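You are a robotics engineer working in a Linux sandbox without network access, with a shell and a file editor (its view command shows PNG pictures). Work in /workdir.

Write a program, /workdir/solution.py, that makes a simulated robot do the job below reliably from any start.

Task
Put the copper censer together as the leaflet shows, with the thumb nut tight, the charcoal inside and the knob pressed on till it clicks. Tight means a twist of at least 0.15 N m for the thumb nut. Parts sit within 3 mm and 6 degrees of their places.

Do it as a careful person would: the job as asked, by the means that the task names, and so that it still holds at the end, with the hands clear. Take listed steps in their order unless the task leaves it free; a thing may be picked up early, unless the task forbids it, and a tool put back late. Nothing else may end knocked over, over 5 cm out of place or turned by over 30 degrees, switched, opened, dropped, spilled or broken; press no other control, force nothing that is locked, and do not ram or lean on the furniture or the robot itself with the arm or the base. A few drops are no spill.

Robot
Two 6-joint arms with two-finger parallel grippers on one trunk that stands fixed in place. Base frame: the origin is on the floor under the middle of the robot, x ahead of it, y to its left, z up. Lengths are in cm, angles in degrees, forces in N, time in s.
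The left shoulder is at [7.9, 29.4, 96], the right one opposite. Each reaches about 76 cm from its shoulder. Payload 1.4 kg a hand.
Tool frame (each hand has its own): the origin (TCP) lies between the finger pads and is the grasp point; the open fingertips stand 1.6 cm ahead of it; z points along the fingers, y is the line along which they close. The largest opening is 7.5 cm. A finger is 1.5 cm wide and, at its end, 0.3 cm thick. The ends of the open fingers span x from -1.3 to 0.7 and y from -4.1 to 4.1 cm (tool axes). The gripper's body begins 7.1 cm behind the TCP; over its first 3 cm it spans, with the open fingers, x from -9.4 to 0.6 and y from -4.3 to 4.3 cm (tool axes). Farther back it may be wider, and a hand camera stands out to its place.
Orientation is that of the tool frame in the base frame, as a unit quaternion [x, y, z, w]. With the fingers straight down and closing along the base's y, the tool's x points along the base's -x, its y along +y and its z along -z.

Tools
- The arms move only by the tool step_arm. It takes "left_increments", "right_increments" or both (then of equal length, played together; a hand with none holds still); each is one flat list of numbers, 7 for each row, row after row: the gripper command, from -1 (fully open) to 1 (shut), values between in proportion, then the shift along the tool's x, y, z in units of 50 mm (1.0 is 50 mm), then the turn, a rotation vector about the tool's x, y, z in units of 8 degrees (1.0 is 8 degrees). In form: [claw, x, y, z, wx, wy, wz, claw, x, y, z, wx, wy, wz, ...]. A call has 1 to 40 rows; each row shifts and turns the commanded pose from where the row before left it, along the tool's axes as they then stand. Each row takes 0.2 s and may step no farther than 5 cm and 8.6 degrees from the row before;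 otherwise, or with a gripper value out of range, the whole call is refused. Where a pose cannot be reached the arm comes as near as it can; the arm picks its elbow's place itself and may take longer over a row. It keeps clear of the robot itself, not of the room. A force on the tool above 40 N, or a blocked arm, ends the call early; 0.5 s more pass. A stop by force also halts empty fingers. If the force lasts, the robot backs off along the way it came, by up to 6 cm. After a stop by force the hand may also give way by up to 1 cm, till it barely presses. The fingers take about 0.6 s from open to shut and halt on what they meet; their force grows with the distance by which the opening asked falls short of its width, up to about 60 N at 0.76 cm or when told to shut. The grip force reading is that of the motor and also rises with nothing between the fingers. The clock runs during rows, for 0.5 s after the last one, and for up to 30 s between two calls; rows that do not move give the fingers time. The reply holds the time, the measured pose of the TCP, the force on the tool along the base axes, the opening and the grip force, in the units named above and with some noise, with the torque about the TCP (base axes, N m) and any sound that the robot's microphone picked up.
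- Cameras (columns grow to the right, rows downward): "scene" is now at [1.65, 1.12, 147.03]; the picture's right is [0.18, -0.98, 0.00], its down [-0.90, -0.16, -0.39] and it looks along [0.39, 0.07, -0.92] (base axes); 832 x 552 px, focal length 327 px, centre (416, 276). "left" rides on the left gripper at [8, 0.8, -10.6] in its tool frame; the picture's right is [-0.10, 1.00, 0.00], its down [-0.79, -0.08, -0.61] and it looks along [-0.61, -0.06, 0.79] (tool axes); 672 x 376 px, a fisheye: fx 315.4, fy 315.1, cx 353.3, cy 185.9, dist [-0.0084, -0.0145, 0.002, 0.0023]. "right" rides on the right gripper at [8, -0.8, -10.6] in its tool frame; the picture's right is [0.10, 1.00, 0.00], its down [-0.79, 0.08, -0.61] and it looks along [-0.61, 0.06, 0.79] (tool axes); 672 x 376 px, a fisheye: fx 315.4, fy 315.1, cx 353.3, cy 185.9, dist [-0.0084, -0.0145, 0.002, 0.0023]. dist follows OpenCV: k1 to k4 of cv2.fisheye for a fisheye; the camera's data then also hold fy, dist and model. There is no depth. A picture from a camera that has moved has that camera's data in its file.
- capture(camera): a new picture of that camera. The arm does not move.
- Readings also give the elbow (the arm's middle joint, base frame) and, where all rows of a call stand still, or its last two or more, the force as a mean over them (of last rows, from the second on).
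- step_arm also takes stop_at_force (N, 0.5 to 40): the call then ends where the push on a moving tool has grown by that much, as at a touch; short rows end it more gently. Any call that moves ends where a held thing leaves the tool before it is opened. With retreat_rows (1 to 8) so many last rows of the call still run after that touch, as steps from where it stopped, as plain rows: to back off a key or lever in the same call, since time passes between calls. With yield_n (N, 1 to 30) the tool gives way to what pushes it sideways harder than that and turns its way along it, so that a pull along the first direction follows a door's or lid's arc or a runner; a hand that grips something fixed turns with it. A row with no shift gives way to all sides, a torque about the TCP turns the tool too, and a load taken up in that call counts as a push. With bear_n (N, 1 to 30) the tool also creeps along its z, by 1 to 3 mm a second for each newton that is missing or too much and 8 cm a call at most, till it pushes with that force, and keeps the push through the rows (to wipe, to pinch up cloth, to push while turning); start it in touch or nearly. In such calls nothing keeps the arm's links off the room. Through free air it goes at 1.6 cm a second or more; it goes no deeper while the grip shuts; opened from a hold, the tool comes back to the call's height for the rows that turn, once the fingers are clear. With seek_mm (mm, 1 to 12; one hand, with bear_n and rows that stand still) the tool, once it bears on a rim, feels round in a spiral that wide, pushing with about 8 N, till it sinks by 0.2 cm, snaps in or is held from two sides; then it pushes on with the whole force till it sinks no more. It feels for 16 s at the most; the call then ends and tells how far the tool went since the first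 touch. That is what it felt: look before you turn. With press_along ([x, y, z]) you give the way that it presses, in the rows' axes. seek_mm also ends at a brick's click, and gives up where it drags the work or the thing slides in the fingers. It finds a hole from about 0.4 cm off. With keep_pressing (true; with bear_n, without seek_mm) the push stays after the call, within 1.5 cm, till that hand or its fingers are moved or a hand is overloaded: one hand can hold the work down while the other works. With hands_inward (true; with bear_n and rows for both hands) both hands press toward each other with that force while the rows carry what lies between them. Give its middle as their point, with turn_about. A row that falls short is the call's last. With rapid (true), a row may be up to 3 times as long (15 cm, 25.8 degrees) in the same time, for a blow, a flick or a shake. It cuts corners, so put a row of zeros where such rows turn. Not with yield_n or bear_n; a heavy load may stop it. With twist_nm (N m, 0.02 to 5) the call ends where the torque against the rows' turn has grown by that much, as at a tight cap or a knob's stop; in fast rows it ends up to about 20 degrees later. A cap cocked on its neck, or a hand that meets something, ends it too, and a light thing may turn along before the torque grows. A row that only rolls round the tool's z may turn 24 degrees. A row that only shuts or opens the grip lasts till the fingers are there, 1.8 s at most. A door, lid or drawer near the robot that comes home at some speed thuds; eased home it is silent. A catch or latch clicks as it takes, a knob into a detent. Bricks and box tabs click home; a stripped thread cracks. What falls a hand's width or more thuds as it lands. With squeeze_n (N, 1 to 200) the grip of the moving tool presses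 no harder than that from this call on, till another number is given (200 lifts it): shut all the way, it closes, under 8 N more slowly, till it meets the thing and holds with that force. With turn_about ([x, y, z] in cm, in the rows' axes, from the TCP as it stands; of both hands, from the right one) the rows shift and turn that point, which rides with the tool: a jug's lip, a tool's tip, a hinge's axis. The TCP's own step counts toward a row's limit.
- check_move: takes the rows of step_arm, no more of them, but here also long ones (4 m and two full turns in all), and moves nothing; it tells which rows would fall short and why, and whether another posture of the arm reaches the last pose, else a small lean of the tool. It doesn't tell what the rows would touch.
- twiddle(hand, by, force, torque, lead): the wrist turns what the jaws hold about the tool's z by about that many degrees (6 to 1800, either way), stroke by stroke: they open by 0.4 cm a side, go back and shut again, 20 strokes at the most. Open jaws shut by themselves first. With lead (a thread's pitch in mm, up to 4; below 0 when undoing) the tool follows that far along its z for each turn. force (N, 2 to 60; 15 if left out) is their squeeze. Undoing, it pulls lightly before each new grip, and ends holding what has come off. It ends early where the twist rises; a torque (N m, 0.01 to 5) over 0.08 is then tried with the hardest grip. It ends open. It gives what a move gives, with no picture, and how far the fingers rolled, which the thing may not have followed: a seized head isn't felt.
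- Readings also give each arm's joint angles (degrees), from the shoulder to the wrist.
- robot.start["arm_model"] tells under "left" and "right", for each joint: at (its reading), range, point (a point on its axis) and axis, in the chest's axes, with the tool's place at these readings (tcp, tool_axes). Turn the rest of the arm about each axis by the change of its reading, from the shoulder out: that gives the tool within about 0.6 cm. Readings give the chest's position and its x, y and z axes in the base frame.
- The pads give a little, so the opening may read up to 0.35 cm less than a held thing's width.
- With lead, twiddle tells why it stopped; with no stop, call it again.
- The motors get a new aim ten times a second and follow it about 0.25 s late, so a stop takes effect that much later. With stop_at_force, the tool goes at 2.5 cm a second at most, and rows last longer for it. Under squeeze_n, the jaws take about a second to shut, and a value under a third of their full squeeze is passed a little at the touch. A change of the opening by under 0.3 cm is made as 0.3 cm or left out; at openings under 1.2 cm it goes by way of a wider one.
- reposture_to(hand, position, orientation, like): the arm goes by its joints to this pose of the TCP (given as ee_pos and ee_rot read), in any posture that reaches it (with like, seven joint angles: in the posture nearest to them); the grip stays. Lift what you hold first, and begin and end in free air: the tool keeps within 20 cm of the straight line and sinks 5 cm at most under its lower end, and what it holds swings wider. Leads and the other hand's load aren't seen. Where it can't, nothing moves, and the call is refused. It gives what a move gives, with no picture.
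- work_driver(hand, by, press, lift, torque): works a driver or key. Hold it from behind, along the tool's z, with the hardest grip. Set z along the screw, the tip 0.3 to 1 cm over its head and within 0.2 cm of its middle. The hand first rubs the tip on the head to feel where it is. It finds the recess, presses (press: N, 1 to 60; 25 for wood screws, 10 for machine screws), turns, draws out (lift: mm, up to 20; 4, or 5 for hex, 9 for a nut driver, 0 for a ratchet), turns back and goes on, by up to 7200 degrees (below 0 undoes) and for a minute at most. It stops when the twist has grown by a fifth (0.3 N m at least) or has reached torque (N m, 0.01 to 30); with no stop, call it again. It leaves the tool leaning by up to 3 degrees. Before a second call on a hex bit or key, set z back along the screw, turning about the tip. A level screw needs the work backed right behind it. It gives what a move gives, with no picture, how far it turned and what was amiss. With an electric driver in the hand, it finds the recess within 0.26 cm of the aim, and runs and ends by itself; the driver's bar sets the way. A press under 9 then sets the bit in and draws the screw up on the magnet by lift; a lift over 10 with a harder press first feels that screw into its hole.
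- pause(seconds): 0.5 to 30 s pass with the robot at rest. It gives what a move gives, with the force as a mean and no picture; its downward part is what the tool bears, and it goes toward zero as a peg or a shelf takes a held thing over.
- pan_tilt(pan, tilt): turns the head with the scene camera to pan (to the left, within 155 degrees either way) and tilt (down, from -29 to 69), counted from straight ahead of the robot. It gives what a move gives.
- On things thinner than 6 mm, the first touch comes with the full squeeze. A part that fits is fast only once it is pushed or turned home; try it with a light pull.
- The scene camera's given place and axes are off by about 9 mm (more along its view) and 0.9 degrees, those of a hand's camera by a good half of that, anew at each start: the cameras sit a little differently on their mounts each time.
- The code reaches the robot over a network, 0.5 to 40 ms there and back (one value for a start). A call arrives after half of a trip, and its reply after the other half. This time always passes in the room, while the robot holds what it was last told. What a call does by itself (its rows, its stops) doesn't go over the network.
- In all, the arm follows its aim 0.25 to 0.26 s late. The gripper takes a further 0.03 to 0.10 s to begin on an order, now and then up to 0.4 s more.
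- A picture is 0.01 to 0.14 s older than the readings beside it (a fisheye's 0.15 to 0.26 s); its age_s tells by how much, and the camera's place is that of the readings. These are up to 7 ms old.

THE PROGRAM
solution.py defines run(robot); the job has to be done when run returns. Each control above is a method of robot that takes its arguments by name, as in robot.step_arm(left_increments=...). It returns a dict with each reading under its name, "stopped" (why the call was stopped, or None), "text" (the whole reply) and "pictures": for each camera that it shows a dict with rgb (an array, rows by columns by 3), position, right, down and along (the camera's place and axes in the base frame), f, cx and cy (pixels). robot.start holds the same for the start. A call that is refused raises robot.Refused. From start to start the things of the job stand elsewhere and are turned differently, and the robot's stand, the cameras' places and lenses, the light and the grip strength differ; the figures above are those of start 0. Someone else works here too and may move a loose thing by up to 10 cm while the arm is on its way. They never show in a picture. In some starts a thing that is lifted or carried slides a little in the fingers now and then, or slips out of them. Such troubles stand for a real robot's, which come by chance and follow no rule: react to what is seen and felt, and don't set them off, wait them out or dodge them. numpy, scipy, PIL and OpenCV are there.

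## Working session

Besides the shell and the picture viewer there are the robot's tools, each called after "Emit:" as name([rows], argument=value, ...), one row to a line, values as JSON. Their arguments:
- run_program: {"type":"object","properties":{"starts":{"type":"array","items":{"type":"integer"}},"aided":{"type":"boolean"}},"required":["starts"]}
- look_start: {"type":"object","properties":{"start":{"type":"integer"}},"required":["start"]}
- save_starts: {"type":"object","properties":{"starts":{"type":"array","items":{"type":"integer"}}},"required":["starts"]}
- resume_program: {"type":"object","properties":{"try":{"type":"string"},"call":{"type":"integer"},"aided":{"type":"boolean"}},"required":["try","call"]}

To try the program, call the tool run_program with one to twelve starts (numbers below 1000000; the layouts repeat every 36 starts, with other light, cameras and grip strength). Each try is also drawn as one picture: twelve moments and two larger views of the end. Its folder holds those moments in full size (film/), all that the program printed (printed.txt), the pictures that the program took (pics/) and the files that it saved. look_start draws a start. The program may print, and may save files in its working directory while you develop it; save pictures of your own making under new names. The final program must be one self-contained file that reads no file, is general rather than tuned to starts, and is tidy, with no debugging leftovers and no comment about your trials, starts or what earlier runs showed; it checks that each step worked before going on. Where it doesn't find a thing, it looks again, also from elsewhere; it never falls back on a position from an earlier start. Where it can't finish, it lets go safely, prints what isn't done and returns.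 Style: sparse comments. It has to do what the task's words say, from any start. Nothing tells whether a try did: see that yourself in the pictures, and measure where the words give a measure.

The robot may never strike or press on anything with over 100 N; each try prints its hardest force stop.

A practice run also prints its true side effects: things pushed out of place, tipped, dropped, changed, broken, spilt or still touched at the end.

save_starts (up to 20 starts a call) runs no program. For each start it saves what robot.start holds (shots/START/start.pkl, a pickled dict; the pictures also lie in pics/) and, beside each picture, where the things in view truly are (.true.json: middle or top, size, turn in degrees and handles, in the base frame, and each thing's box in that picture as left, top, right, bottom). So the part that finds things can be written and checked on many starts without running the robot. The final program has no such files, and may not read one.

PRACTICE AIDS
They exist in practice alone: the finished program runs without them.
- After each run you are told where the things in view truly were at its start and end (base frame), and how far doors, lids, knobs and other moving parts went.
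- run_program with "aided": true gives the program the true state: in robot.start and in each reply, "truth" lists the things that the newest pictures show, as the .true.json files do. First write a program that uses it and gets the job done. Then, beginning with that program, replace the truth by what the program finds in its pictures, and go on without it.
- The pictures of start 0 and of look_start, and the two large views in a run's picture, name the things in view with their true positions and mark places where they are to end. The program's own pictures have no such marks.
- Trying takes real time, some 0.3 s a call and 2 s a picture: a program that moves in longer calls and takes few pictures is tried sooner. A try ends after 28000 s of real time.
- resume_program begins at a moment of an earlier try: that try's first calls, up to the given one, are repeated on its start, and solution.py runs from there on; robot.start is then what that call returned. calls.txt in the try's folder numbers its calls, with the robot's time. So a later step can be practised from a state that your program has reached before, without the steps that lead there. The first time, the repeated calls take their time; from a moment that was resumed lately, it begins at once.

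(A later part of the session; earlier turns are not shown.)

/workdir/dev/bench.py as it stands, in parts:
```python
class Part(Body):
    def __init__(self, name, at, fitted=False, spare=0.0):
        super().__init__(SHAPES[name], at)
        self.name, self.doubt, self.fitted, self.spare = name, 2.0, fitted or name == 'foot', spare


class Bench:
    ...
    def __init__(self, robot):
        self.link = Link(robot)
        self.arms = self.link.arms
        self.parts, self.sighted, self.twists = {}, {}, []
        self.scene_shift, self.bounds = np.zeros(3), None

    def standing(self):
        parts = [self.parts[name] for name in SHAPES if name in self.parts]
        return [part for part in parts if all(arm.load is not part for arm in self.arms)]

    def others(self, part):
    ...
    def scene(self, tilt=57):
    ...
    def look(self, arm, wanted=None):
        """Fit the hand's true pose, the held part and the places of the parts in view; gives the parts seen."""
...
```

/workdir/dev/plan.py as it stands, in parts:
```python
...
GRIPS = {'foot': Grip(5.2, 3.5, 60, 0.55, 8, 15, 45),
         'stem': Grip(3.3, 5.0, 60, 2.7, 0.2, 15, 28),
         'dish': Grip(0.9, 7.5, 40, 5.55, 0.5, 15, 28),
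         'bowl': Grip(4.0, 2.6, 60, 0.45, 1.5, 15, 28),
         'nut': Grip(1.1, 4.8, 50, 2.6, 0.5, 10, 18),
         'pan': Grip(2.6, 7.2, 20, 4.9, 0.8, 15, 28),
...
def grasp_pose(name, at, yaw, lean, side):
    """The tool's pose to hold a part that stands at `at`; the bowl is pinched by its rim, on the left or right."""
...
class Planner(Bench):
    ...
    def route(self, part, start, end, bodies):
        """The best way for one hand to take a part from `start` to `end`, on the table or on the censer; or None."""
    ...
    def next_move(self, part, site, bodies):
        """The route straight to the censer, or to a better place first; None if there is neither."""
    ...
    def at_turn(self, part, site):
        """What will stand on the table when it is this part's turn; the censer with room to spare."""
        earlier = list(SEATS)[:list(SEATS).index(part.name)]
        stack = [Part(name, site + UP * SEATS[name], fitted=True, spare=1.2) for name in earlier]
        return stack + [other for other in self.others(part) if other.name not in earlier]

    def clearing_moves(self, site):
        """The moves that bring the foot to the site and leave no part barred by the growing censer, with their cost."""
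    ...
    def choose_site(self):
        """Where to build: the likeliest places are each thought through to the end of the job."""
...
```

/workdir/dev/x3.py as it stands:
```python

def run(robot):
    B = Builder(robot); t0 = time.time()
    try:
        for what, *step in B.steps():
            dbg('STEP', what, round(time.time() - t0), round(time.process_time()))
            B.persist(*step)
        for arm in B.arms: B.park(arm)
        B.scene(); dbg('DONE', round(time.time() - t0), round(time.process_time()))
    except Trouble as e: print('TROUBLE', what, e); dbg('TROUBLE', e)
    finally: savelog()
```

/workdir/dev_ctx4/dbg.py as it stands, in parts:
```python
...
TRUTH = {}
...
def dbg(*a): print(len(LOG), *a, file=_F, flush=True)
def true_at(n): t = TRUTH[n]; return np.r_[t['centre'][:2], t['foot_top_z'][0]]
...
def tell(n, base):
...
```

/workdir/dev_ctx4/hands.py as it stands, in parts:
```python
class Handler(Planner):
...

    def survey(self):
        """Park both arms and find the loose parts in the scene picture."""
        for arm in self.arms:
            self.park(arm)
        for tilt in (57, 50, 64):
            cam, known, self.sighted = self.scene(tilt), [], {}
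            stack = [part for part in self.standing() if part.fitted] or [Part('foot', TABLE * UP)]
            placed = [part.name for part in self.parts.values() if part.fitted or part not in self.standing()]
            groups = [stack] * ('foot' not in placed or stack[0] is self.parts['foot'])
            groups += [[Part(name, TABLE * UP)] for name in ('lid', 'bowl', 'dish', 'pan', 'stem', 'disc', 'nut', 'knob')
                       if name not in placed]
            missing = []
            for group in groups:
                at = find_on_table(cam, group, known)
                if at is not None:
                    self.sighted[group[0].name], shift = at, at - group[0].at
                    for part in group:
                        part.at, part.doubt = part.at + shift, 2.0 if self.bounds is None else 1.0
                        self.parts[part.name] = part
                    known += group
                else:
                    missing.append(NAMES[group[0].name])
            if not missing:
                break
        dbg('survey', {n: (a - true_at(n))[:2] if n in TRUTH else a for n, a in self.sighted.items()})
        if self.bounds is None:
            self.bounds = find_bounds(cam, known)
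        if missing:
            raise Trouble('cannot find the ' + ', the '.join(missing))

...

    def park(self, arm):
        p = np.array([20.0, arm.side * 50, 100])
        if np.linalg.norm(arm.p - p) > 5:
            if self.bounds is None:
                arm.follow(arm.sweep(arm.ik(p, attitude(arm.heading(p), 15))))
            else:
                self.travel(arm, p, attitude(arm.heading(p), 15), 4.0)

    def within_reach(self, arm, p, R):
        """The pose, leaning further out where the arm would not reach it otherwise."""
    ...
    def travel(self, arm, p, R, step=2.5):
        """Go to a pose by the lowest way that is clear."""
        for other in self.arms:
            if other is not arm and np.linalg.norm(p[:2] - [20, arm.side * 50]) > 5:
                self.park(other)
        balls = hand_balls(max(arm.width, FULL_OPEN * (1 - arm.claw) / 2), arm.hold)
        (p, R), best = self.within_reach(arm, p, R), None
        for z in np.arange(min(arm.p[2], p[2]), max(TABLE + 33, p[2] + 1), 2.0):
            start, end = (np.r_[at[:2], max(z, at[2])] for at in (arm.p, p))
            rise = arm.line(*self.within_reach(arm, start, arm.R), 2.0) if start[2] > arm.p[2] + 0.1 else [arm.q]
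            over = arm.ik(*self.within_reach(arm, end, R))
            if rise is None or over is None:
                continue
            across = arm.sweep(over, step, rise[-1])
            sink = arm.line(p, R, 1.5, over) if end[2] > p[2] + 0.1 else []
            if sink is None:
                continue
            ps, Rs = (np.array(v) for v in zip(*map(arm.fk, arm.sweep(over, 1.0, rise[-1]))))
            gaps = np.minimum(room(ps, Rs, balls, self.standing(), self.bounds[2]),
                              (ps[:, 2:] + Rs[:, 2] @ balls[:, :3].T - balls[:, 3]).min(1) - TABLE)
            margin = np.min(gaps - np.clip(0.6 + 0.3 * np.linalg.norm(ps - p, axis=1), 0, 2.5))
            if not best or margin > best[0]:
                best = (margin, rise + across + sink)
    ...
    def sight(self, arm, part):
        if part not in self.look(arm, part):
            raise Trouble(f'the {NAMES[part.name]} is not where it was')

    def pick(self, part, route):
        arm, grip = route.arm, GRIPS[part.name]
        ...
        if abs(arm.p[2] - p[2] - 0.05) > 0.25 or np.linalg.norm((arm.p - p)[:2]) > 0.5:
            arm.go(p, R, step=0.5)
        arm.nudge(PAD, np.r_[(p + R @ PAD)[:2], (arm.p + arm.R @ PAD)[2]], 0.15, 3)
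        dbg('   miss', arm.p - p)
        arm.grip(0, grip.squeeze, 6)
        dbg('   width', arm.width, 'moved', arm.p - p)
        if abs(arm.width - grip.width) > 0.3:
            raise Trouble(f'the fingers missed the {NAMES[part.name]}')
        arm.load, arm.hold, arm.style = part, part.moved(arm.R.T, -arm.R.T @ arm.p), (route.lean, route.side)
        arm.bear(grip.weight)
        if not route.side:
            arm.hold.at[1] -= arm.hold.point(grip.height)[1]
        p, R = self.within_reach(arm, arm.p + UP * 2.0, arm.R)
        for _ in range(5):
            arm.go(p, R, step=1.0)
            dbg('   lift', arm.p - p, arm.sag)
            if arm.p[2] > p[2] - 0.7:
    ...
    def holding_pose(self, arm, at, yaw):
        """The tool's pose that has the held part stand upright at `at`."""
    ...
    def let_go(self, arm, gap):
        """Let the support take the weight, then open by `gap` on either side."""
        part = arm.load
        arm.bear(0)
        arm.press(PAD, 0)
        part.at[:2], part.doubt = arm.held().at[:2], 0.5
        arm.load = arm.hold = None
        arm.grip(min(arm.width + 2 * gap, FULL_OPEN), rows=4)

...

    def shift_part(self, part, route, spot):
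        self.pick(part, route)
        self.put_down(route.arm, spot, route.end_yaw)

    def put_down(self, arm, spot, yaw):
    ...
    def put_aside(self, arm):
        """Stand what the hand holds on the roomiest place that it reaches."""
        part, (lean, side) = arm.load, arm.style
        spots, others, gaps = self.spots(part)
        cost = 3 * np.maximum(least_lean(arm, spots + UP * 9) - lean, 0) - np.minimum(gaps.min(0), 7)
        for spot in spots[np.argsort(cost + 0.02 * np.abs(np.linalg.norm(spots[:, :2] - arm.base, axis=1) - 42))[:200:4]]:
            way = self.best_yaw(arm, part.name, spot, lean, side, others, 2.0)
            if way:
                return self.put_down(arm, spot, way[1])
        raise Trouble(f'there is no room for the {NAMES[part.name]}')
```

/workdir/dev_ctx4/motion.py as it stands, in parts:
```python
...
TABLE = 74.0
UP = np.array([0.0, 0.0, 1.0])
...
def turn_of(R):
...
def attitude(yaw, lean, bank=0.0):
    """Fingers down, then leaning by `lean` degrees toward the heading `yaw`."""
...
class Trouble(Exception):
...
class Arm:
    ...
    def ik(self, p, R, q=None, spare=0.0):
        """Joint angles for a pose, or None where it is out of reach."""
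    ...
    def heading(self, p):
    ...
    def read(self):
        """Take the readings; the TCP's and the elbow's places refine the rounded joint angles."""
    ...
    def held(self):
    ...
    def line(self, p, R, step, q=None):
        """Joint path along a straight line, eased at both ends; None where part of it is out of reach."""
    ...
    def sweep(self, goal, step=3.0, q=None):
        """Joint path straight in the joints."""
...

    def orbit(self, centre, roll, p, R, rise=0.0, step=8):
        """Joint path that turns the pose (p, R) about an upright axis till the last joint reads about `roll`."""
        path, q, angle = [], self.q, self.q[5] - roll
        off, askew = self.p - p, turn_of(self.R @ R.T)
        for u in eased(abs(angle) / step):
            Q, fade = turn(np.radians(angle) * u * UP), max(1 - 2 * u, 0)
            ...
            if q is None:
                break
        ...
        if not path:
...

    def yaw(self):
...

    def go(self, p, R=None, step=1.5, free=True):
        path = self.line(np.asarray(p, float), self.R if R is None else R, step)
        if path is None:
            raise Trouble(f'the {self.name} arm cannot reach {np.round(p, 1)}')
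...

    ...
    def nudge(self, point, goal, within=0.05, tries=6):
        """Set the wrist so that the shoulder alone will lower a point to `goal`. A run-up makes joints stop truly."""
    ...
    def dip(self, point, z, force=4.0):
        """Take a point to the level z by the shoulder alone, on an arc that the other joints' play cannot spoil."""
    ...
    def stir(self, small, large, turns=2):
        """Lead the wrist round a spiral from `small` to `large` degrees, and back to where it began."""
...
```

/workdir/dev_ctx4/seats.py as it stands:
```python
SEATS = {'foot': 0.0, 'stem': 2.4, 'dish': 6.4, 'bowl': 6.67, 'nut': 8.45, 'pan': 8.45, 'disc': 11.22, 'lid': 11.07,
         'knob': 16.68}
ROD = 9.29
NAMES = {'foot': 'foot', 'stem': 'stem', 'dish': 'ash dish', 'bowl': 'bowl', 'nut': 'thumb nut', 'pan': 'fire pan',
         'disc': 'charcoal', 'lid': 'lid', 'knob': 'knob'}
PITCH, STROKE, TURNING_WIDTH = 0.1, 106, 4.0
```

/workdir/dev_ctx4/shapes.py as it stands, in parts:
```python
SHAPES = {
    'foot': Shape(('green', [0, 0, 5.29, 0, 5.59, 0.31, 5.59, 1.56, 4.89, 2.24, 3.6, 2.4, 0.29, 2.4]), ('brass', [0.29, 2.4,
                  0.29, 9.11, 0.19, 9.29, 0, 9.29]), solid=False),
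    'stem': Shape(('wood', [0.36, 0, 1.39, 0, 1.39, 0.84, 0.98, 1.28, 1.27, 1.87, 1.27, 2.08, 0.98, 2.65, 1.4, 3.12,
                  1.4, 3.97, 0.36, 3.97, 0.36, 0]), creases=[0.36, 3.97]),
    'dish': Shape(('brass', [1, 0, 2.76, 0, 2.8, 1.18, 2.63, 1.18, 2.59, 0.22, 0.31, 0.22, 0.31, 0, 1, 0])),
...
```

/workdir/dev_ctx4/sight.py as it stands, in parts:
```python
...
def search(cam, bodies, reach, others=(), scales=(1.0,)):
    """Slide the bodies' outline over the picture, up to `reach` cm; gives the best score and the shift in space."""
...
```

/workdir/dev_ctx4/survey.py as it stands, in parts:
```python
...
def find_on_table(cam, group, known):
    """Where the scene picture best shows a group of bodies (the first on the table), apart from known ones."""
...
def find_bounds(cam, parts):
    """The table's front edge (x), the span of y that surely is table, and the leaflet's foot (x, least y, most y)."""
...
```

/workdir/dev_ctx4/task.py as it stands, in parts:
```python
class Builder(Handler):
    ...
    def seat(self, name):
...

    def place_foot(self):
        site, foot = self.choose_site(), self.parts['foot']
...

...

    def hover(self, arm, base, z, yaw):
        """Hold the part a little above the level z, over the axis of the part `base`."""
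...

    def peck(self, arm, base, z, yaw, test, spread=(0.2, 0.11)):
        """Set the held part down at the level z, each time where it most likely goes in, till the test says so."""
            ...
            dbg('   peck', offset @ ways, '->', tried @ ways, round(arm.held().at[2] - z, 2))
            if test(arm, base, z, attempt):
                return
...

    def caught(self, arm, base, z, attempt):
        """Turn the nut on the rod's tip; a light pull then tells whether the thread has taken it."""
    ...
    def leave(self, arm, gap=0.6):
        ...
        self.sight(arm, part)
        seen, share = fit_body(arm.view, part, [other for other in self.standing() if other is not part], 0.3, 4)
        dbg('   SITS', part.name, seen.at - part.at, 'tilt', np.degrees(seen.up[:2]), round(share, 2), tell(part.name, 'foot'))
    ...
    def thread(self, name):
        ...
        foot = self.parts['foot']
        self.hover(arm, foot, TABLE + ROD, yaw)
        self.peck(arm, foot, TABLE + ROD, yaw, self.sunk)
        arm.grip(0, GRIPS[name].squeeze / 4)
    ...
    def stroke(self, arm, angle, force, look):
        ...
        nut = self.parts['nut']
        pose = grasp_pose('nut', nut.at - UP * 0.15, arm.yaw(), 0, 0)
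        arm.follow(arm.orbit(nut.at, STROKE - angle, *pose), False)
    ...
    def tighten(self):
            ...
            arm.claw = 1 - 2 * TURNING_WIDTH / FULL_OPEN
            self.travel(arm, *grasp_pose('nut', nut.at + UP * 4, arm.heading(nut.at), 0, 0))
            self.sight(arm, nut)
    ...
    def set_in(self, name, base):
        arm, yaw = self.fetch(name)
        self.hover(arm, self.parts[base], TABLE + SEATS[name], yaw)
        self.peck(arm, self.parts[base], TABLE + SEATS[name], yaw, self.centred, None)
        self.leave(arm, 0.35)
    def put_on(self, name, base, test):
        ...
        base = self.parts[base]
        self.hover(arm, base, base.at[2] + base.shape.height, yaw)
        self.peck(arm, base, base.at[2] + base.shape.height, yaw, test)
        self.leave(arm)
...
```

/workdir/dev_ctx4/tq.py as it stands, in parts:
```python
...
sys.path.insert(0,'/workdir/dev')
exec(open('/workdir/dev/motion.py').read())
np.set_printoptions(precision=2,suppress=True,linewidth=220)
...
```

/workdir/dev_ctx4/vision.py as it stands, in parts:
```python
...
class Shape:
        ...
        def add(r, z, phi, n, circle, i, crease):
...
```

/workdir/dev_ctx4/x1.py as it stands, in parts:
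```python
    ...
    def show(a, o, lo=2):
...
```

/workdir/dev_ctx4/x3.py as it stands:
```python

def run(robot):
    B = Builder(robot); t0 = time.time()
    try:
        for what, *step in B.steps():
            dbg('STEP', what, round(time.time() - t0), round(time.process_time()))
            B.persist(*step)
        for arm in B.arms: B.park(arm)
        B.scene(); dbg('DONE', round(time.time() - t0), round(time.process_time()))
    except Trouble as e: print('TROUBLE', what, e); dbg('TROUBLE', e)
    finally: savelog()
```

```bash
cd /workdir; python3 - <<'EOF'
s=open('dev/motion.py').read()
s=s.replace('''    def orbit(self''','''    def way(self, p, R, step, q=None):
        """A straight line where the arm can follow one, else a sweep; None where the pose is out of reach."""
        goal = self.ik(p, R)
        return self.line(p, R, step, q) or (None if goal is None else self.sweep(goal, step, q))

    def orbit(self''')
s=s.replace('''        path = self.line(np.asarray(p, float), self.R if R is None else R, step)
        if path is None:''','''        path = self.way(p, R, step)
        if path is None:''').replace("def go(self, p, R=None, step=1.5, free=True):","def go(self, p, R, step=1.5, free=True):")
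open('dev/motion.py','w').write(s)

s=open('dev/hands.py').read()
i,j=s.index("    def survey(self):"),s.index("    def park(self")
s=s[:i]+'''    def find(self, cam, groups):
        """Search a picture for lost groups of parts; gives those that it does not show."""
        for group in list(groups):
            at = find_on_table(cam, group, self.standing())
            if at is not None:
                shift = at - group[0].at
                for part in group:
                    part.at, part.doubt, part.lost = part.at + shift, 2.0 if self.bounds is None else 1.0, False
                dbg('found', group[0].name, at, (at - true_at(group[0].name))[:2] if group[0].name in TRUTH else '')
        return [group for group in groups if group[0].lost]

    def survey(self):
        """Park both arms and find the parts in the scene picture; the hands look for what that does not show."""
        for arm in self.arms:
            self.park(arm)
        cam = self.scene()
        for group in self.groups():
            score = search(cam, group, 1.2, [part for part in self.standing() if part not in group])[0]
            dbg('   still', group[0].name, score)
            for part in group:
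                part.lost = score is not None and score < 0.4
        lost = [part for part in self.parts.values() if part.lost]
        groups = [[part for part in lost if part.fitted]] * self.parts['foot'].lost + [[part] for part in lost if not part.fitted]
        groups = self.find(cam, groups)
        if groups:
            groups = self.find(self.scene(50), groups)
        if self.bounds is None and self.standing():
            self.bounds = find_bounds(cam, self.standing())
        for aside in (14, 30, 0) if self.bounds else ():
            for arm in self.arms:
                if groups:
                    self.overlook(arm, aside)
                    groups = self.find(arm.view, groups)
        if groups:
            raise Trouble('cannot find the ' + ', the '.join(NAMES[group[0].name] for group in groups))

    def overlook(self, arm, aside):
        """Look over the table with a hand's camera."""
        middle = np.array([self.bounds[0] + 15, np.mean(self.bounds[1]), TABLE])
        top = max(part.at[2] + part.shape.height for part in self.standing())
        p = np.array([min(middle[0] - 8, 40), middle[1] * 0.5 + arm.side * aside, max(TABLE + 19, top + 8)])
        self.travel(arm, p, attitude(arm.heading(middle), 16))
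        self.look(arm)

    def get_bearings(self):
        """Find the parts, then look with each hand's camera, which also shows how far the scene camera is off."""
        self.survey()
        sighted = {part: part.at.copy() for part in self.standing() if part.doubt > 1}
        for arm in self.arms:
            self.overlook(arm, 9)
        shift = np.median([part.at - at for part, at in sighted.items()] or [np.zeros(3)], 0)
        front, span, leaflet = self.bounds
        self.bounds = (front + shift[0], np.add(span, shift[1]), np.add(leaflet, shift[[0, 1, 1]]))
        self.scene_shift = self.scene_shift + shift
        dbg('bounds', self.bounds, shift)

'''+s[j:]
s=s.replace("rise = arm.line(*self.within_reach(arm, start, arm.R), 2.0)","rise = arm.way(*self.within_reach(arm, start, arm.R), 2.0)")
s=s.replace("sink = arm.line(p, R, 1.5, over)","sink = arm.way(p, R, 1.5, over)")
s=s.replace('''        if part not in self.look(arm, part):
            raise''','''        if part not in self.look(arm, part):
            for other in next(group for group in self.groups() if part in group):
                other.lost = True
            raise''')
s=s.replace('''    def shift_part(self, part, route, spot):
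        self.pick(part, route)
        self.put_down(route.arm, spot, route.end_yaw)''','''    def shift_part(self, part, route):
        self.pick(part, route)
        self.put_down(route.arm, route.end, route.end_yaw)''')
s=s.replace('''        spots, others, gaps = self.spots(part)
        cost = 3''','''        others = self.standing()
        spots, gaps = self.spots(part, others)
        cost = 3''')
s=s.replace('''        arm.load, arm.hold, arm.style = part,''','''        part.lost = True
        arm.load, arm.hold, arm.style = part,''')
s=s.replace("        part.at[:2], part.doubt = arm.held().at[:2], 0.5\n","        part.at[:2], part.doubt, part.lost = arm.held().at[:2], 0.5, False\n")
open('dev/hands.py','w').write(s)

s=open('dev/bench.py').read()
s=s.replace('''        self.name, self.doubt, self.fitted, self.spare = name, 2.0, fitted or name == 'foot', spare''','''        self.name, self.fitted, self.spare = name, fitted or name == 'foot', spare
        self.doubt, self.lost = 2.0, False''')
s=s.replace('''        self.parts, self.sighted, self.twists = {}, {}, []
        self.scene_shift, self.bounds = np.zeros(3), None
''','''        self.parts = {name: Part(name, TABLE * UP) for name in BY_SIZE}
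        for part in self.parts.values():
            part.lost = True
        self.scene_shift, self.bounds, self.site, self.twists = np.zeros(3), None, None, []
''')
s=s.replace('''        parts = [self.parts[name] for name in SHAPES if name in self.parts]
        return [part for part in parts if all(arm.load is not part for arm in self.arms)]''','''        return [self.parts[name] for name in SEATS if not self.parts[name].lost]''')
open('dev/bench.py','w').write(s)
s=open('dev/hands.py').read()
s=s.replace("lost = [part for part in self.parts.values() if part.lost]","lost = [part for part in self.parts.values() if part.lost and all(arm.load is not part for arm in self.arms)]")
open('dev/hands.py','w').write(s)
s=open('dev/seats.py').read()
s+="BY_SIZE = ('foot', 'lid', 'bowl', 'dish', 'pan', 'stem', 'disc', 'nut', 'knob')\n"
open('dev/seats.py','w').write(s)
EOF
grep -n "lost" dev/*.py | grep -v old | cut -c1-170
```

```text
dev/bench.py:7:        self.doubt, self.lost = 2.0, False
dev/bench.py:18:            part.lost = True
dev/bench.py:22:        return [self.parts[name] for name in SEATS if not self.parts[name].lost]
dev/hands.py:7:        """Search a picture for lost groups of parts; gives those that it does not show."""
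dev/hands.py:13:                    part.at, part.doubt, part.lost = part.at + shift, 2.0 if self.bounds is None else 1.0, False
dev/hands.py:15:        return [group for group in groups if group[0].lost]
dev/hands.py:26:                part.lost = score is not None and score < 0.4
dev/hands.py:27:        lost = [part for part in self.parts.values() if part.lost and all(arm.load is not part for arm in self.arms)]
dev/hands.py:28:        groups = [[part for part in lost if part.fitted]] * self.parts['foot'].lost + [[part] for part in lost if not part.fitted]
dev/hands.py:115:                other.lost = True
dev/hands.py:143:        part.lost = True
dev/hands.py:168:        part.at[:2], part.doubt, part.lost = arm.held().at[:2], 0.5, False
dev/motion.py:140:    def check_load(self, lost=False):
dev/motion.py:141:        if self.load and (lost or self.width < 0.5 * GRIPS[self.load.name].width):
```

```bash
cd /workdir; python3 - <<'EOF'
s=open('dev/hands.py').read()
s=s.replace('''            for other in next(group for group in self.groups() if part in group):
                other.lost = True
''','''            next(group for group in self.groups() if part in group)[0].doubt = 5.0
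''')
s=s.replace('''            for part in group:
                part.lost = score is not None and score < 0.4
''','''            for part in group:
                part.lost = group[0].doubt > 3 or (score is not None and score < 0.4)
''')
s=s.replace("        top = max(part.at[2] + part.shape.height for part in self.standing())\n        p = np.array([min(mid","        top = max(part.at[2] + part.shape.height for part in self.parts.values())\n        p = np.array([min(mid")
open('dev/hands.py','w').write(s)

s=open('dev/task.py').read()
i,j=s.index("    def place_foot"),s.index("    def hover")
s=s[:i]+'''    def make_room(self, site):
        """Bring the foot to the site, and move each part that the censer would bar."""
        for _ in range(8):
            moves = self.clearing_moves(site)[1]
            if not moves:
                break
            self.shift_part(*moves[0])
            if moves[0][0].name == 'foot':
                site = self.seat('foot')

    def place_foot(self):
        site = self.choose_site()
        dbg('site', site)
        self.make_room(site)
        if np.linalg.norm(site - self.seat('foot')) > 2:
            raise Trouble('the foot is not where both hands can work on it')

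    def fetch(self, name):
        part = self.parts[name]
        self.make_room(self.seat('foot'))
        for _ in range(3):
            route = self.next_move(part, self.seat('foot'), self.others(part))
            if not route:
                break
            self.pick(part, route)
            if route.end[2] > TABLE + 1:
                return route.arm, route.end_yaw
            self.put_down(route.arm, route.end, route.end_yaw)
        raise Trouble(f'there is no way to bring the {NAMES[name]} to the censer')

'''+s[j:]
i,j=s.index("    def peck"),s.index("    def caught")
s=s[:i]+'''    def touch_down(self, arm, base, z, offset):
        arm.nudge(arm.hold.at, np.r_[base.at[:2] + offset, z], 0.06, 4)
        arm.dip(arm.hold.at, z - 0.7)

    def back_off(self, arm, base, z, yaw):
        arm.dip(arm.hold.at, z + 1.2)
        self.sight(arm, base)
        p, R = self.within_reach(arm, *self.holding_pose(arm, np.r_[base.at[:2], z + 1.5], yaw))
        if np.linalg.norm(turn_of(R @ arm.R.T)) > np.radians(3):
            arm.go(p, R)
            self.sight(arm, base)

    def peck(self, arm, base, z, yaw, test):
        """Set the held part down at the level z, each time where it most likely goes in, till the test says so."""
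        steps = np.arange(-20, 21) * 0.025
        grid = np.stack(np.meshgrid(steps, steps), -1)
        ways = attitude(arm.heading(base.at), 0)[:2, :2]
        odds = np.exp(-0.5 * ((grid @ ways / (0.2, 0.11)) ** 2).sum(-1))
        self.hover(arm, base, z, yaw)
        for _ in range(14):
            offset = grid.reshape(-1, 2)[cv2.GaussianBlur(odds, (0, 0), 3).argmax()]
            self.touch_down(arm, base, z, offset)
            tried = (arm.held().at - base.at)[:2]
            dbg('   peck', offset @ ways, '->', tried @ ways, round(arm.held().at[2] - z, 2))
            if test(arm, base, z):
                return
            odds *= 1 - 0.85 * np.exp(-(np.linalg.norm(grid - tried, axis=-1) / 0.13) ** 4)
            self.back_off(arm, base, z, yaw)
        raise Trouble(f'the {NAMES[arm.load.name]} does not go on')

    def centre(self, arm, base, z, yaw):
        """Set the held part down on the axis of `base`; what it misses by is made up for the next time."""
        offset = np.zeros(2)
        self.hover(arm, base, z, yaw)
        for attempt in range(12):
            self.touch_down(arm, base, z, offset)
            dbg('   peck', offset, '->', arm.held().at - np.r_[base.at[:2], z])
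            aside, above = self.miss(arm, base, z)
            if above < 0.3 and aside < 0.11 + 0.015 * attempt:
                return
            offset = np.clip(offset - 0.7 * (arm.held().at - base.at)[:2], -0.5, 0.5)
            self.back_off(arm, base, z, yaw)
        raise Trouble(f'the {NAMES[arm.load.name]} does not come to the middle')

    def miss(self, arm, base, z):
        """Look how far the held part is from the level z on the axis of `base`: sideways and upward."""
        self.sight(arm, base)
        miss = arm.held().at - np.r_[base.at[:2], z]
        dbg('   MISS', miss, tell(arm.load.name, base.name))
        return np.linalg.norm(miss[:2]), miss[2]

    def sunk(self, arm, base, z):
        if arm.held().at[2] > z - 0.4:
            arm.stir(1.0, 1.8)
            dbg('   stirred', arm.held().at - np.r_[base.at[:2], z])
        if arm.held().at[2] > z - 0.4:
            return False
        aside, above = self.miss(arm, base, z)
        return above < -0.4 and aside < 0.6

'''+s[j:]
s=s.replace(", z, attempt):",", z):")
s=s.replace("        self.hover(arm, foot, TABLE + ROD, yaw)\n","")
s=s.replace('''        self.hover(arm, self.parts[base], TABLE + SEATS[name], yaw)
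        self.peck(arm, self.parts[base], TABLE + SEATS[name], yaw, self.centred, None)''','''        self.centre(arm, self.parts[base], TABLE + SEATS[name], yaw)''')
s=s.replace("        self.hover(arm, base, base.at[2] + base.shape.height, yaw)\n","")
s=s.replace("grasp_pose('nut', nut.at - UP * 0.15, arm.yaw(), 0, 0)","grasp_pose('nut', nut.at - UP * 0.1, arm.yaw(), GRIPS['nut'].lean, 0)")
s=s.replace("arm.heading(nut.at), 0, 0)","arm.heading(nut.at), GRIPS['nut'].lean, 0)")
s=s.replace("[other for other in self.standing() if other is not part]","self.others(part)")
open('dev/task.py','w').write(s)
EOF
./build.sh x3.py
```

```text
(no output)
```

Emit:
run_program(starts=[101,102,105,108,111,115], aided=true)

```text
start 101: the program ran to its end; ended at 1042 s after 573 calls; force stops 0; side effects: none; picture: runs/030_start101/film.png
truly, at the start (base frame, cm): onyx censer foot middle [46.9, -4.2, 78.7], turned -161.0 degrees; turned stem middle [69.4, 20.5, 76.0], turned -108.0 degrees; brass ash dish middle [41.6, 23.7, 74.6], turned -125.0 degrees; copper bowl middle [56.5, 16.2, 76.5], turned 11.0 degrees; iron fire pan middle [59.0, -10.5, 75.6], turned -15.0 degrees; charcoal disc middle [51.5, -15.6, 74.6], turned -42.0 degrees; pierced lid middle [51.2, -26.2, 77.2], turned -175.0 degrees; thumb nut middle [40.0, -26.5, 74.7], turned 46.0 degrees; wooden knob middle [41.0, 11.0, 75.2], turned -64.0 degrees
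truly, at the end (base frame, cm): onyx censer foot middle [43.7, -5.7, 78.7], turned -36.0 degrees; turned stem middle [43.7, -5.7, 78.4], turned -1.0 degrees; brass ash dish middle [43.7, -5.8, 81.0], turned -34.0 degrees; copper bowl middle [43.7, -5.8, 83.2], turned 106.0 degrees; iron fire pan middle [43.7, -5.8, 84.1], turned -3.0 degrees; pierced lid middle [43.8, -5.7, 88.3], turned -147.0 degrees; thumb nut middle [43.7, -5.7, 83.2], turned 134.0 degrees; wooden knob middle [43.8, -5.7, 91.9], turned -80.0 degrees

start 102: the program ran to its end; ended at 658 s after 398 calls; force stops 0; side effects: none; picture: runs/030_start102/film.png
truly, at the start (base frame, cm): onyx censer foot middle [56.1, -13.2, 78.7], turned 95.0 degrees; turned stem middle [39.7, 0.9, 76.0], turned 135.0 degrees; brass ash dish middle [36.8, 15.8, 74.6], turned -95.0 degrees; copper bowl middle [55.3, 4.8, 76.5], turned 97.0 degrees; iron fire pan middle [36.3, -34.4, 75.6], turned -29.0 degrees; charcoal disc middle [42.6, -16.0, 74.6], turned 89.0 degrees; pierced lid middle [55.5, -28.4, 77.2], turned 67.0 degrees; thumb nut middle [32.9, -5.9, 74.7], turned -180.0 degrees; wooden knob middle [46.3, -2.1, 75.2], turned -139.0 degrees
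truly, at the end (base frame, cm): onyx censer foot middle [45.3, 9.8, 78.7], turned 125.0 degrees; turned stem middle [45.3, 9.8, 78.4], turned 164.0 degrees; copper bowl middle [45.3, 9.7, 83.2], turned 94.0 degrees; iron fire pan middle [36.3, -34.4, 75.6], turned -29.0 degrees; charcoal disc middle [42.6, -16.0, 74.6], turned 89.0 degrees; pierced lid middle [55.5, -28.4, 77.2], turned 67.0 degrees; thumb nut middle [45.3, 9.8, 83.8], turned 84.0 degrees; wooden knob middle [46.3, -2.1, 75.2], turned -139.0 degrees; leaflet middle [73.3, -12.8, 87.3], turned -90.0 degrees
TROUBLE tighten the thumb nut the left arm has no room to turn

start 105: the program ran to its end; ended at 631 s after 383 calls; force stops 0; side effects: censer nut is still touched; picture: runs/030_start105/film.png
truly, at the start (base frame, cm): onyx censer foot middle [47.2, 9.0, 78.7], turned -63.0 degrees; turned stem middle [59.1, 2.0, 76.0], turned 124.0 degrees; brass ash dish middle [41.9, 29.2, 74.6], turned -97.0 degrees; copper bowl middle [60.2, 28.7, 76.5], turned -114.0 degrees; iron fire pan middle [57.6, -25.1, 75.6], turned 125.0 degrees; charcoal disc middle [60.0, -6.2, 74.6], turned -135.0 degrees; pierced lid middle [49.0, -7.7, 77.2], turned 160.0 degrees; thumb nut middle [58.7, 10.8, 74.7], turned 112.0 degrees; wooden knob middle [45.7, 22.7, 75.2], turned -170.0 degrees
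truly, at the end (base frame, cm): onyx censer foot middle [44.9, 3.8, 78.7], turned -71.0 degrees; turned stem middle [44.8, 3.7, 78.4], turned 115.0 degrees; copper bowl middle [44.8, 3.8, 83.2], turned -146.0 degrees; iron fire pan middle [57.6, -25.1, 75.6], turned 125.0 degrees; charcoal disc middle [60.0, -6.2, 74.6], turned -135.0 degrees; pierced lid middle [49.0, -7.7, 77.2], turned 160.0 degrees; thumb nut middle [44.9, 3.8, 83.8], turned -35.0 degrees; wooden knob middle [45.7, 22.7, 75.2], turned -170.0 degrees; leaflet middle [75.8, -0.6, 87.3], turned -88.0 degrees
TROUBLE tighten the thumb nut the left arm has no room to turn

start 108: the program ran to its end; ended at 618 s after 372 calls; force stops 0; side effects: censer nut is still touched; picture: runs/030_start108/film.png
truly, at the start (base frame, cm): onyx censer foot middle [55.6, 14.9, 78.7], turned 86.0 degrees; turned stem middle [44.8, 19.5, 76.0], turned -1.0 degrees; brass ash dish middle [36.1, 17.7, 74.6], turned 154.0 degrees; copper bowl middle [45.1, 30.5, 76.5], turned 70.0 degrees; iron fire pan middle [39.6, -17.7, 75.6], turned 86.0 degrees; charcoal disc middle [35.7, -3.3, 74.6], turned 47.0 degrees; pierced lid middle [52.1, -9.7, 77.2], turned -58.0 degrees; thumb nut middle [40.6, -11.6, 74.7], turned -116.0 degrees; wooden knob middle [39.8, 5.0, 75.2], turned 122.0 degrees
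truly, at the end (base frame, cm): onyx censer foot middle [42.1, 8.8, 78.7], turned 72.0 degrees; turned stem middle [42.2, 8.8, 78.4], turned -18.0 degrees; copper bowl middle [42.1, 8.9, 83.2], turned 28.0 degrees; iron fire pan middle [39.6, -17.7, 75.6], turned 86.0 degrees; charcoal disc middle [35.7, -3.3, 74.6], turned 47.0 degrees; pierced lid middle [52.1, -9.7, 77.2], turned -58.0 degrees; thumb nut middle [42.1, 8.8, 83.7], turned 136.0 degrees; wooden knob middle [35.3, 27.1, 75.2], turned 153.0 degrees; leaflet middle [74.5, 7.3, 87.3], turned -91.0 degrees
TROUBLE tighten the thumb nut the left arm has no room to turn

start 111: the program ran to its end; ended at 890 s after 476 calls; force stops 0; side effects: none; picture: runs/030_start111/film.png
truly, at the start (base frame, cm): onyx censer foot middle [36.1, -10.6, 78.7], turned -33.0 degrees; turned stem middle [32.2, 4.8, 76.0], turned 16.0 degrees; brass ash dish middle [34.1, 18.5, 74.6], turned 113.0 degrees; copper bowl middle [51.1, -4.7, 76.5], turned 179.0 degrees; iron fire pan middle [30.3, -26.3, 75.6], turned -91.0 degrees; charcoal disc middle [56.6, -30.5, 74.6], turned 24.0 degrees; pierced lid middle [31.5, -36.9, 77.2], turned 177.0 degrees; thumb nut middle [41.9, 12.6, 74.7], turned 119.0 degrees; wooden knob middle [53.5, 6.0, 75.2], turned 177.0 degrees; leaflet middle [67.7, -0.2, 87.3], turned -91.0 degrees
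truly, at the end (base frame, cm): onyx censer foot middle [35.8, -11.7, 78.7], turned -121.0 degrees; turned stem middle [35.7, -11.7, 78.4], turned -83.0 degrees; brass ash dish middle [35.7, -11.7, 81.0], turned -8.0 degrees; copper bowl middle [35.7, -11.7, 83.2], turned 92.0 degrees; pierced lid middle [35.7, -11.6, 88.3], turned -136.0 degrees; wooden knob middle [35.7, -11.6, 91.9], turned 167.0 degrees

start 115: the program ran to its end; ended at 1165 s after 656 calls; force stops 0; side effects: none; picture: runs/030_start115/film.png
truly, at the start (base frame, cm): onyx censer foot middle [56.4, -22.4, 78.7], turned -162.0 degrees; turned stem middle [45.3, 4.9, 76.0], turned 86.0 degrees; brass ash dish middle [46.7, 20.2, 74.6], turned 101.0 degrees; copper bowl middle [62.3, 6.2, 76.5], turned -88.0 degrees; iron fire pan middle [65.1, -3.7, 75.6], turned 3.0 degrees; charcoal disc middle [54.3, -38.7, 74.6], turned 136.0 degrees; pierced lid middle [49.1, -5.2, 77.2], turned 107.0 degrees; thumb nut middle [48.5, 11.6, 74.7], turned -19.0 degrees; wooden knob middle [56.2, 16.1, 75.2], turned -5.0 degrees
truly, at the end (base frame, cm): onyx censer foot middle [50.5, -13.4, 78.7], turned 140.0 degrees; turned stem middle [50.4, -13.4, 78.4], turned -6.0 degrees; brass ash dish middle [50.4, -13.4, 81.0], turned -10.0 degrees; copper bowl middle [50.4, -13.4, 83.2], turned 164.0 degrees; iron fire pan middle [47.3, -31.9, 79.5], turned -74.0 degrees; charcoal disc middle [42.4, -16.0, 74.6], turned 39.0 degrees; pierced lid middle [48.2, -32.9, 77.2], turned 73.0 degrees; thumb nut middle [50.5, -13.4, 83.2], turned 177.0 degrees; wooden knob middle [56.2, 16.1, 75.2], turned -5.0 degrees; leaflet middle [83.3, -5.0, 87.3], turned -94.0 degrees
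TROUBLE put the lid on the lid is not where it was
```

```bash
cd /workdir; cat > ov.sh <<'EOF'
#!/bin/bash
for d in runs/$1*; do echo "== $d"; grep -e STEP -e RETRY -e TROUBLE -e DONE -e SITS -e TIGHT -e '!' $d/dbg.txt | sed -e 's/np.float64//g' -e 's/ rel [0-9]* base.*//' | awk '/STEP/{s=s" "$1; next} {print}END{print "steps at" s}' | cut -c1-${2:-170}; done
EOF
chmod +x ov.sh; ./ov.sh 030
```

```text
== runs/030_start101
115    SITS stem [ 0.02  0.01 -0.01] tilt [-0.06 -0.06] 0.96 TRUE stem off [0. 0.] z 0.02 tilt 0
157    SITS dish [-0.14  0.11  0.2 ] tilt [ 0.62 -1.48] 0.86 TRUE dish off [ 0.  -0.1] z 0.01 tilt 0
206    SITS bowl [-0.02  0.03  0.  ] tilt [-0.3   1.05] 0.68 TRUE bowl off [0. 0.] z 0.05 tilt 0
314 RETRY the fingers missed the thumb nut
370 TIGHT TRUE nut off [0. 0.] z 0.06 tilt 0
429    SITS pan [ 0.14 -0.04 -0.13] tilt [-1.93  1.32] 0.6 TRUE pan off [ 0.  -0.1] z 0.01 tilt 0
481    SITS disc [ 0.04 -0.07  0.03] tilt [0.53 0.86] 0.8 TRUE disc off [ 0.1 -0.1] z -0.06 tilt 0
530    SITS lid [-0.01 -0.    0.01] tilt [0.29 0.06] 0.87 TRUE lid off [0. 0.] z -0.01 tilt 0
559   ! step_arm None {'heard': 'snap'}
570    SITS knob [ 0.01 -0.    0.03] tilt [-1.43 -0.56] 0.87 TRUE knob off [0.1 0. ] z -0.03 tilt 0
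573 DONE 1010 49
steps at 0 11 43 115 157 206 256 370 429 481 530
== runs/030_start102
87 RETRY the foot is not where it was
169    SITS stem [ 0.07 -0.05 -0.06] tilt [-0.34  0.31] 0.89 TRUE stem off [0. 0.] z 0.02 tilt 0
223    SITS dish [-0.08  0.03  0.11] tilt [-0.27 -0.68] 0.91 TRUE dish off [0. 0.] z 0.01 tilt 0
266    SITS bowl [-0.03  0.09  0.02] tilt [-0.83  0.64] 0.79 TRUE bowl off [0.  0.1] z 0.05 tilt 0
310 RETRY the left arm has no room to turn
327 RETRY the left arm has no room to turn
343 RETRY the left arm has no room to turn
362 RETRY the left arm has no room to turn
379 RETRY the left arm has no room to turn
398 RETRY the left arm has no room to turn
398 TROUBLE the left arm has no room to turn
steps at 0 11 69 169 223 266 302
== runs/030_start105
110    SITS stem [-0.   -0.   -0.02] tilt [ 0.26 -0.12] 0.97 TRUE stem off [0. 0.] z 0.02 tilt 0
160    SITS dish [-0.13  0.12  0.23] tilt [-0.09 -2.64] 0.8 TRUE dish off [ 0.  -0.1] z 0.01 tilt 0
203    SITS bowl [-0.03  0.07  0.03] tilt [-0.18  0.49] 0.76 TRUE bowl off [0. 0.] z 0.05 tilt 0
276 RETRY the left arm has no room to turn
298 RETRY the left arm has no room to turn
319 RETRY the left arm has no room to turn
340 RETRY the left arm has no room to turn
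360 RETRY the left arm has no room to turn
383 RETRY the left arm has no room to turn
383 TROUBLE the left arm has no room to turn
steps at 0 11 37 110 160 203 264
== runs/030_start108
112    SITS stem [ 0.01 -0.01 -0.02] tilt [0.05 0.05] 0.97 TRUE stem off [0. 0.] z 0.02 tilt 0
127   ! step_arm stopped in row 7 (left hand): the held thing left the tool; the commanded pose is now the measured one {}
127 RETRY the ash dish slipped out of the fingers
171    SITS dish [-0.09  0.05  0.15] tilt [ 0.19 -0.84] 0.91 TRUE dish off [0. 0.] z 0.01 tilt 0
185   ! step_arm stopped in row 5 (left hand): the held thing left the tool; the commanded pose is now the measured one {}
185 RETRY the bowl slipped out of the fingers
230    SITS bowl [-0.    0.    0.01] tilt [-0.21  0.66] 0.91 TRUE bowl off [0.  0.1] z 0.05 tilt 0
264 RETRY the left arm has no room to turn
286 RETRY the left arm has no room to turn
307 RETRY the left arm has no room to turn
327 RETRY the left arm has no room to turn
351 RETRY the left arm has no room to turn
372 RETRY the left arm has no room to turn
372 TROUBLE the left arm has no room to turn
steps at 0 11 73 112 171 230 264
== runs/030_start111
52    SITS stem [ 0.04 -0.08 -0.1 ] tilt [0.23 0.47] 0.97 TRUE stem off [0.1 0. ] z 0.02 tilt 0
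92    SITS dish [-0.15  0.16  0.25] tilt [ 0.34 -1.08] 0.97 TRUE dish off [0. 0.] z 0.01 tilt 0
141    SITS bowl [-0.07  0.01  0.05] tilt [-0.76  0.11] 0.74 TRUE bowl off [0. 0.] z 0.05 tilt 0
291 TIGHT TRUE nut off [0. 0.] z 0.06 tilt 0
325    SITS pan [-0.05 -0.08 -0.04] tilt [2.04 1.93] 0.53 TRUE pan off [-0.2  0. ] z 0.01 tilt 0
365    SITS disc [-0.1  0.1  0.1] tilt [2.04 1.46] 0.74 TRUE disc off [-0.1  0.1] z -0.06 tilt 0
402    SITS lid [-0.02 -0.01  0.04] tilt [ 0.95 -0.05] 0.89 TRUE lid off [-0.1  0.1] z -0.01 tilt 0
463   ! step_arm None {'heard': 'snap'}
473    SITS knob [ 0.04 -0.03  0.01] tilt [-1.32  0.51] 0.82 TRUE knob off [-0.1  0.1] z -0.03 tilt 0
476 DONE 815 31
steps at 0 11 11 52 92 141 200 291 325 365 402
== runs/030_start115
115    SITS stem [ 0.04 -0.   -0.03] tilt [-0.36 -0.04] 0.96 TRUE stem off [0. 0.] z 0.02 tilt 0
212    SITS dish [-0.02 -0.01  0.04] tilt [-1.02  0.44] 0.86 TRUE dish off [0.1 0. ] z 0.01 tilt 0
279    SITS bowl [ 0.03  0.01 -0.02] tilt [-0.5  -0.18] 0.95 TRUE bowl off [0. 0.] z 0.05 tilt 0
435 TIGHT TRUE nut off [0. 0.] z 0.06 tilt 0
538    SITS pan [ 0.06  0.11 -0.13] tilt [ 2.01 -1.14] 0.68 TRUE pan off [ 0.  -0.1] z 0.01 tilt 0
572    SITS disc [0. 0. 0.] tilt [0. 0.] 0.0 TRUE disc off [-0.4  0. ] z 1.74 tilt 2
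575 RETRY the lid is not where it was
592 RETRY the lid is not where it was
608 RETRY the lid is not where it was
624 RETRY the lid is not where it was
640 RETRY the lid is not where it was
656 RETRY the lid is not where it was
656 TROUBLE the lid is not where it was
steps at 0 11 75 115 212 279 343 435 538 572
```

```bash
cd /workdir; awk '/STEP tighten/,0' runs/030_start108/dbg.txt | grep -v -e ' nudge' -e ' dip ' -e search -e '  at ' -e ' lift ' -e '   fit' | sed -e 's/shift.*held/held/' | cut -c1-200 | head -30
```

```text
264 STEP tighten the thumb nut 358 27
264 RETRY the left arm has no room to turn
268 travel left [ 20.  50. 100.] z 91.52908396338208 margin 1.8 31
272    still foot 0.9862596392631531
272    still pan 0.9959524273872375
272    still disc 0.9493781328201294
272    still lid 0.9593138098716736
272    still knob 0.964178204536438
272 travel left [42.37  8.95 89.15] z 89.1548077530122 margin 1.1 28
275 LOOK left p [42.43  9.23 88.65] shift [ 0.36 -0.57 -0.01] twist [-2.31  2.06  2.43] foot[ 0.33 -0.07] stem[ 0.23 -0.07] dish[ 0.33 -0.07] bowl[ 0.33 -0.17] nut[ 0.33 -0.07] pan[ 0.42 -0.01] disc[ 
279 LOOK left p [42.11  8.53 84.96] shift [ 0.41 -0.53 -0.07] twist [-2.96  2.04  2.19] foot[ 0.31 -0.19] stem[ 0.21 -0.19] dish[ 0.31 -0.19] bowl[ 0.31 -0.29] nut[ 0.31 -0.19] knob[ 0.09 -0.31] 
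281    stroke 0 -8 pad [-0.25  0.08  0.9 ] twist 0.09 lag -1.29 TRUE nut off [0. 0.] z 0.66 tilt 0 rel 97 base yaw 72
286 RETRY the left arm has no room to turn
290 travel left [ 20.  50. 100.] z 90.99713548520039 margin 1.2 33
293    still foot 0.9919002056121826
293    still pan 0.9970232844352722
293    still disc 0.9744685888290405
293    still lid 0.9696021676063538
293    still knob 0.9223368763923645
293 travel left [42.26  8.7  89.16] z 89.15715600378472 margin 1.1 29
296 LOOK left p [42.06  8.99 88.74] shift [ 0.4  -0.55 -0.03] twist [-2.35  2.    2.24] foot[ 0.36 -0.02] stem[ 0.36 -0.02] dish[ 0.36 -0.02] bowl[ 0.36 -0.12] nut[ 0.36 -0.02] pan[0.4  0.01] disc[ 0.
300 LOOK left p [42.56  8.64 85.22] shift [ 0.41 -0.53 -0.08] twist [-2.86  1.99  2.22] foot[ 0.31 -0.19] stem[ 0.31 -0.19] dish[ 0.31 -0.19] bowl[ 0.31 -0.29] nut[ 0.31 -0.19] knob[ 0.09 -0.36] 
303    stroke 0 -9 pad [ 0.16 -0.02  1.19] twist 0.1 lag -1.0 TRUE nut off [0. 0.] z 0.66 tilt 0 rel 88 base yaw 72
307 RETRY the left arm has no room to turn
311 travel left [ 20.  50. 100.] z 91.10672415384737 margin 1.4 33
314    still foot 0.9938392639160156
314    still pan 0.9955949783325195
314    still disc 0.9575023651123047
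314    still lid 0.9675328731536865
314    still knob 0.9450365900993347
```

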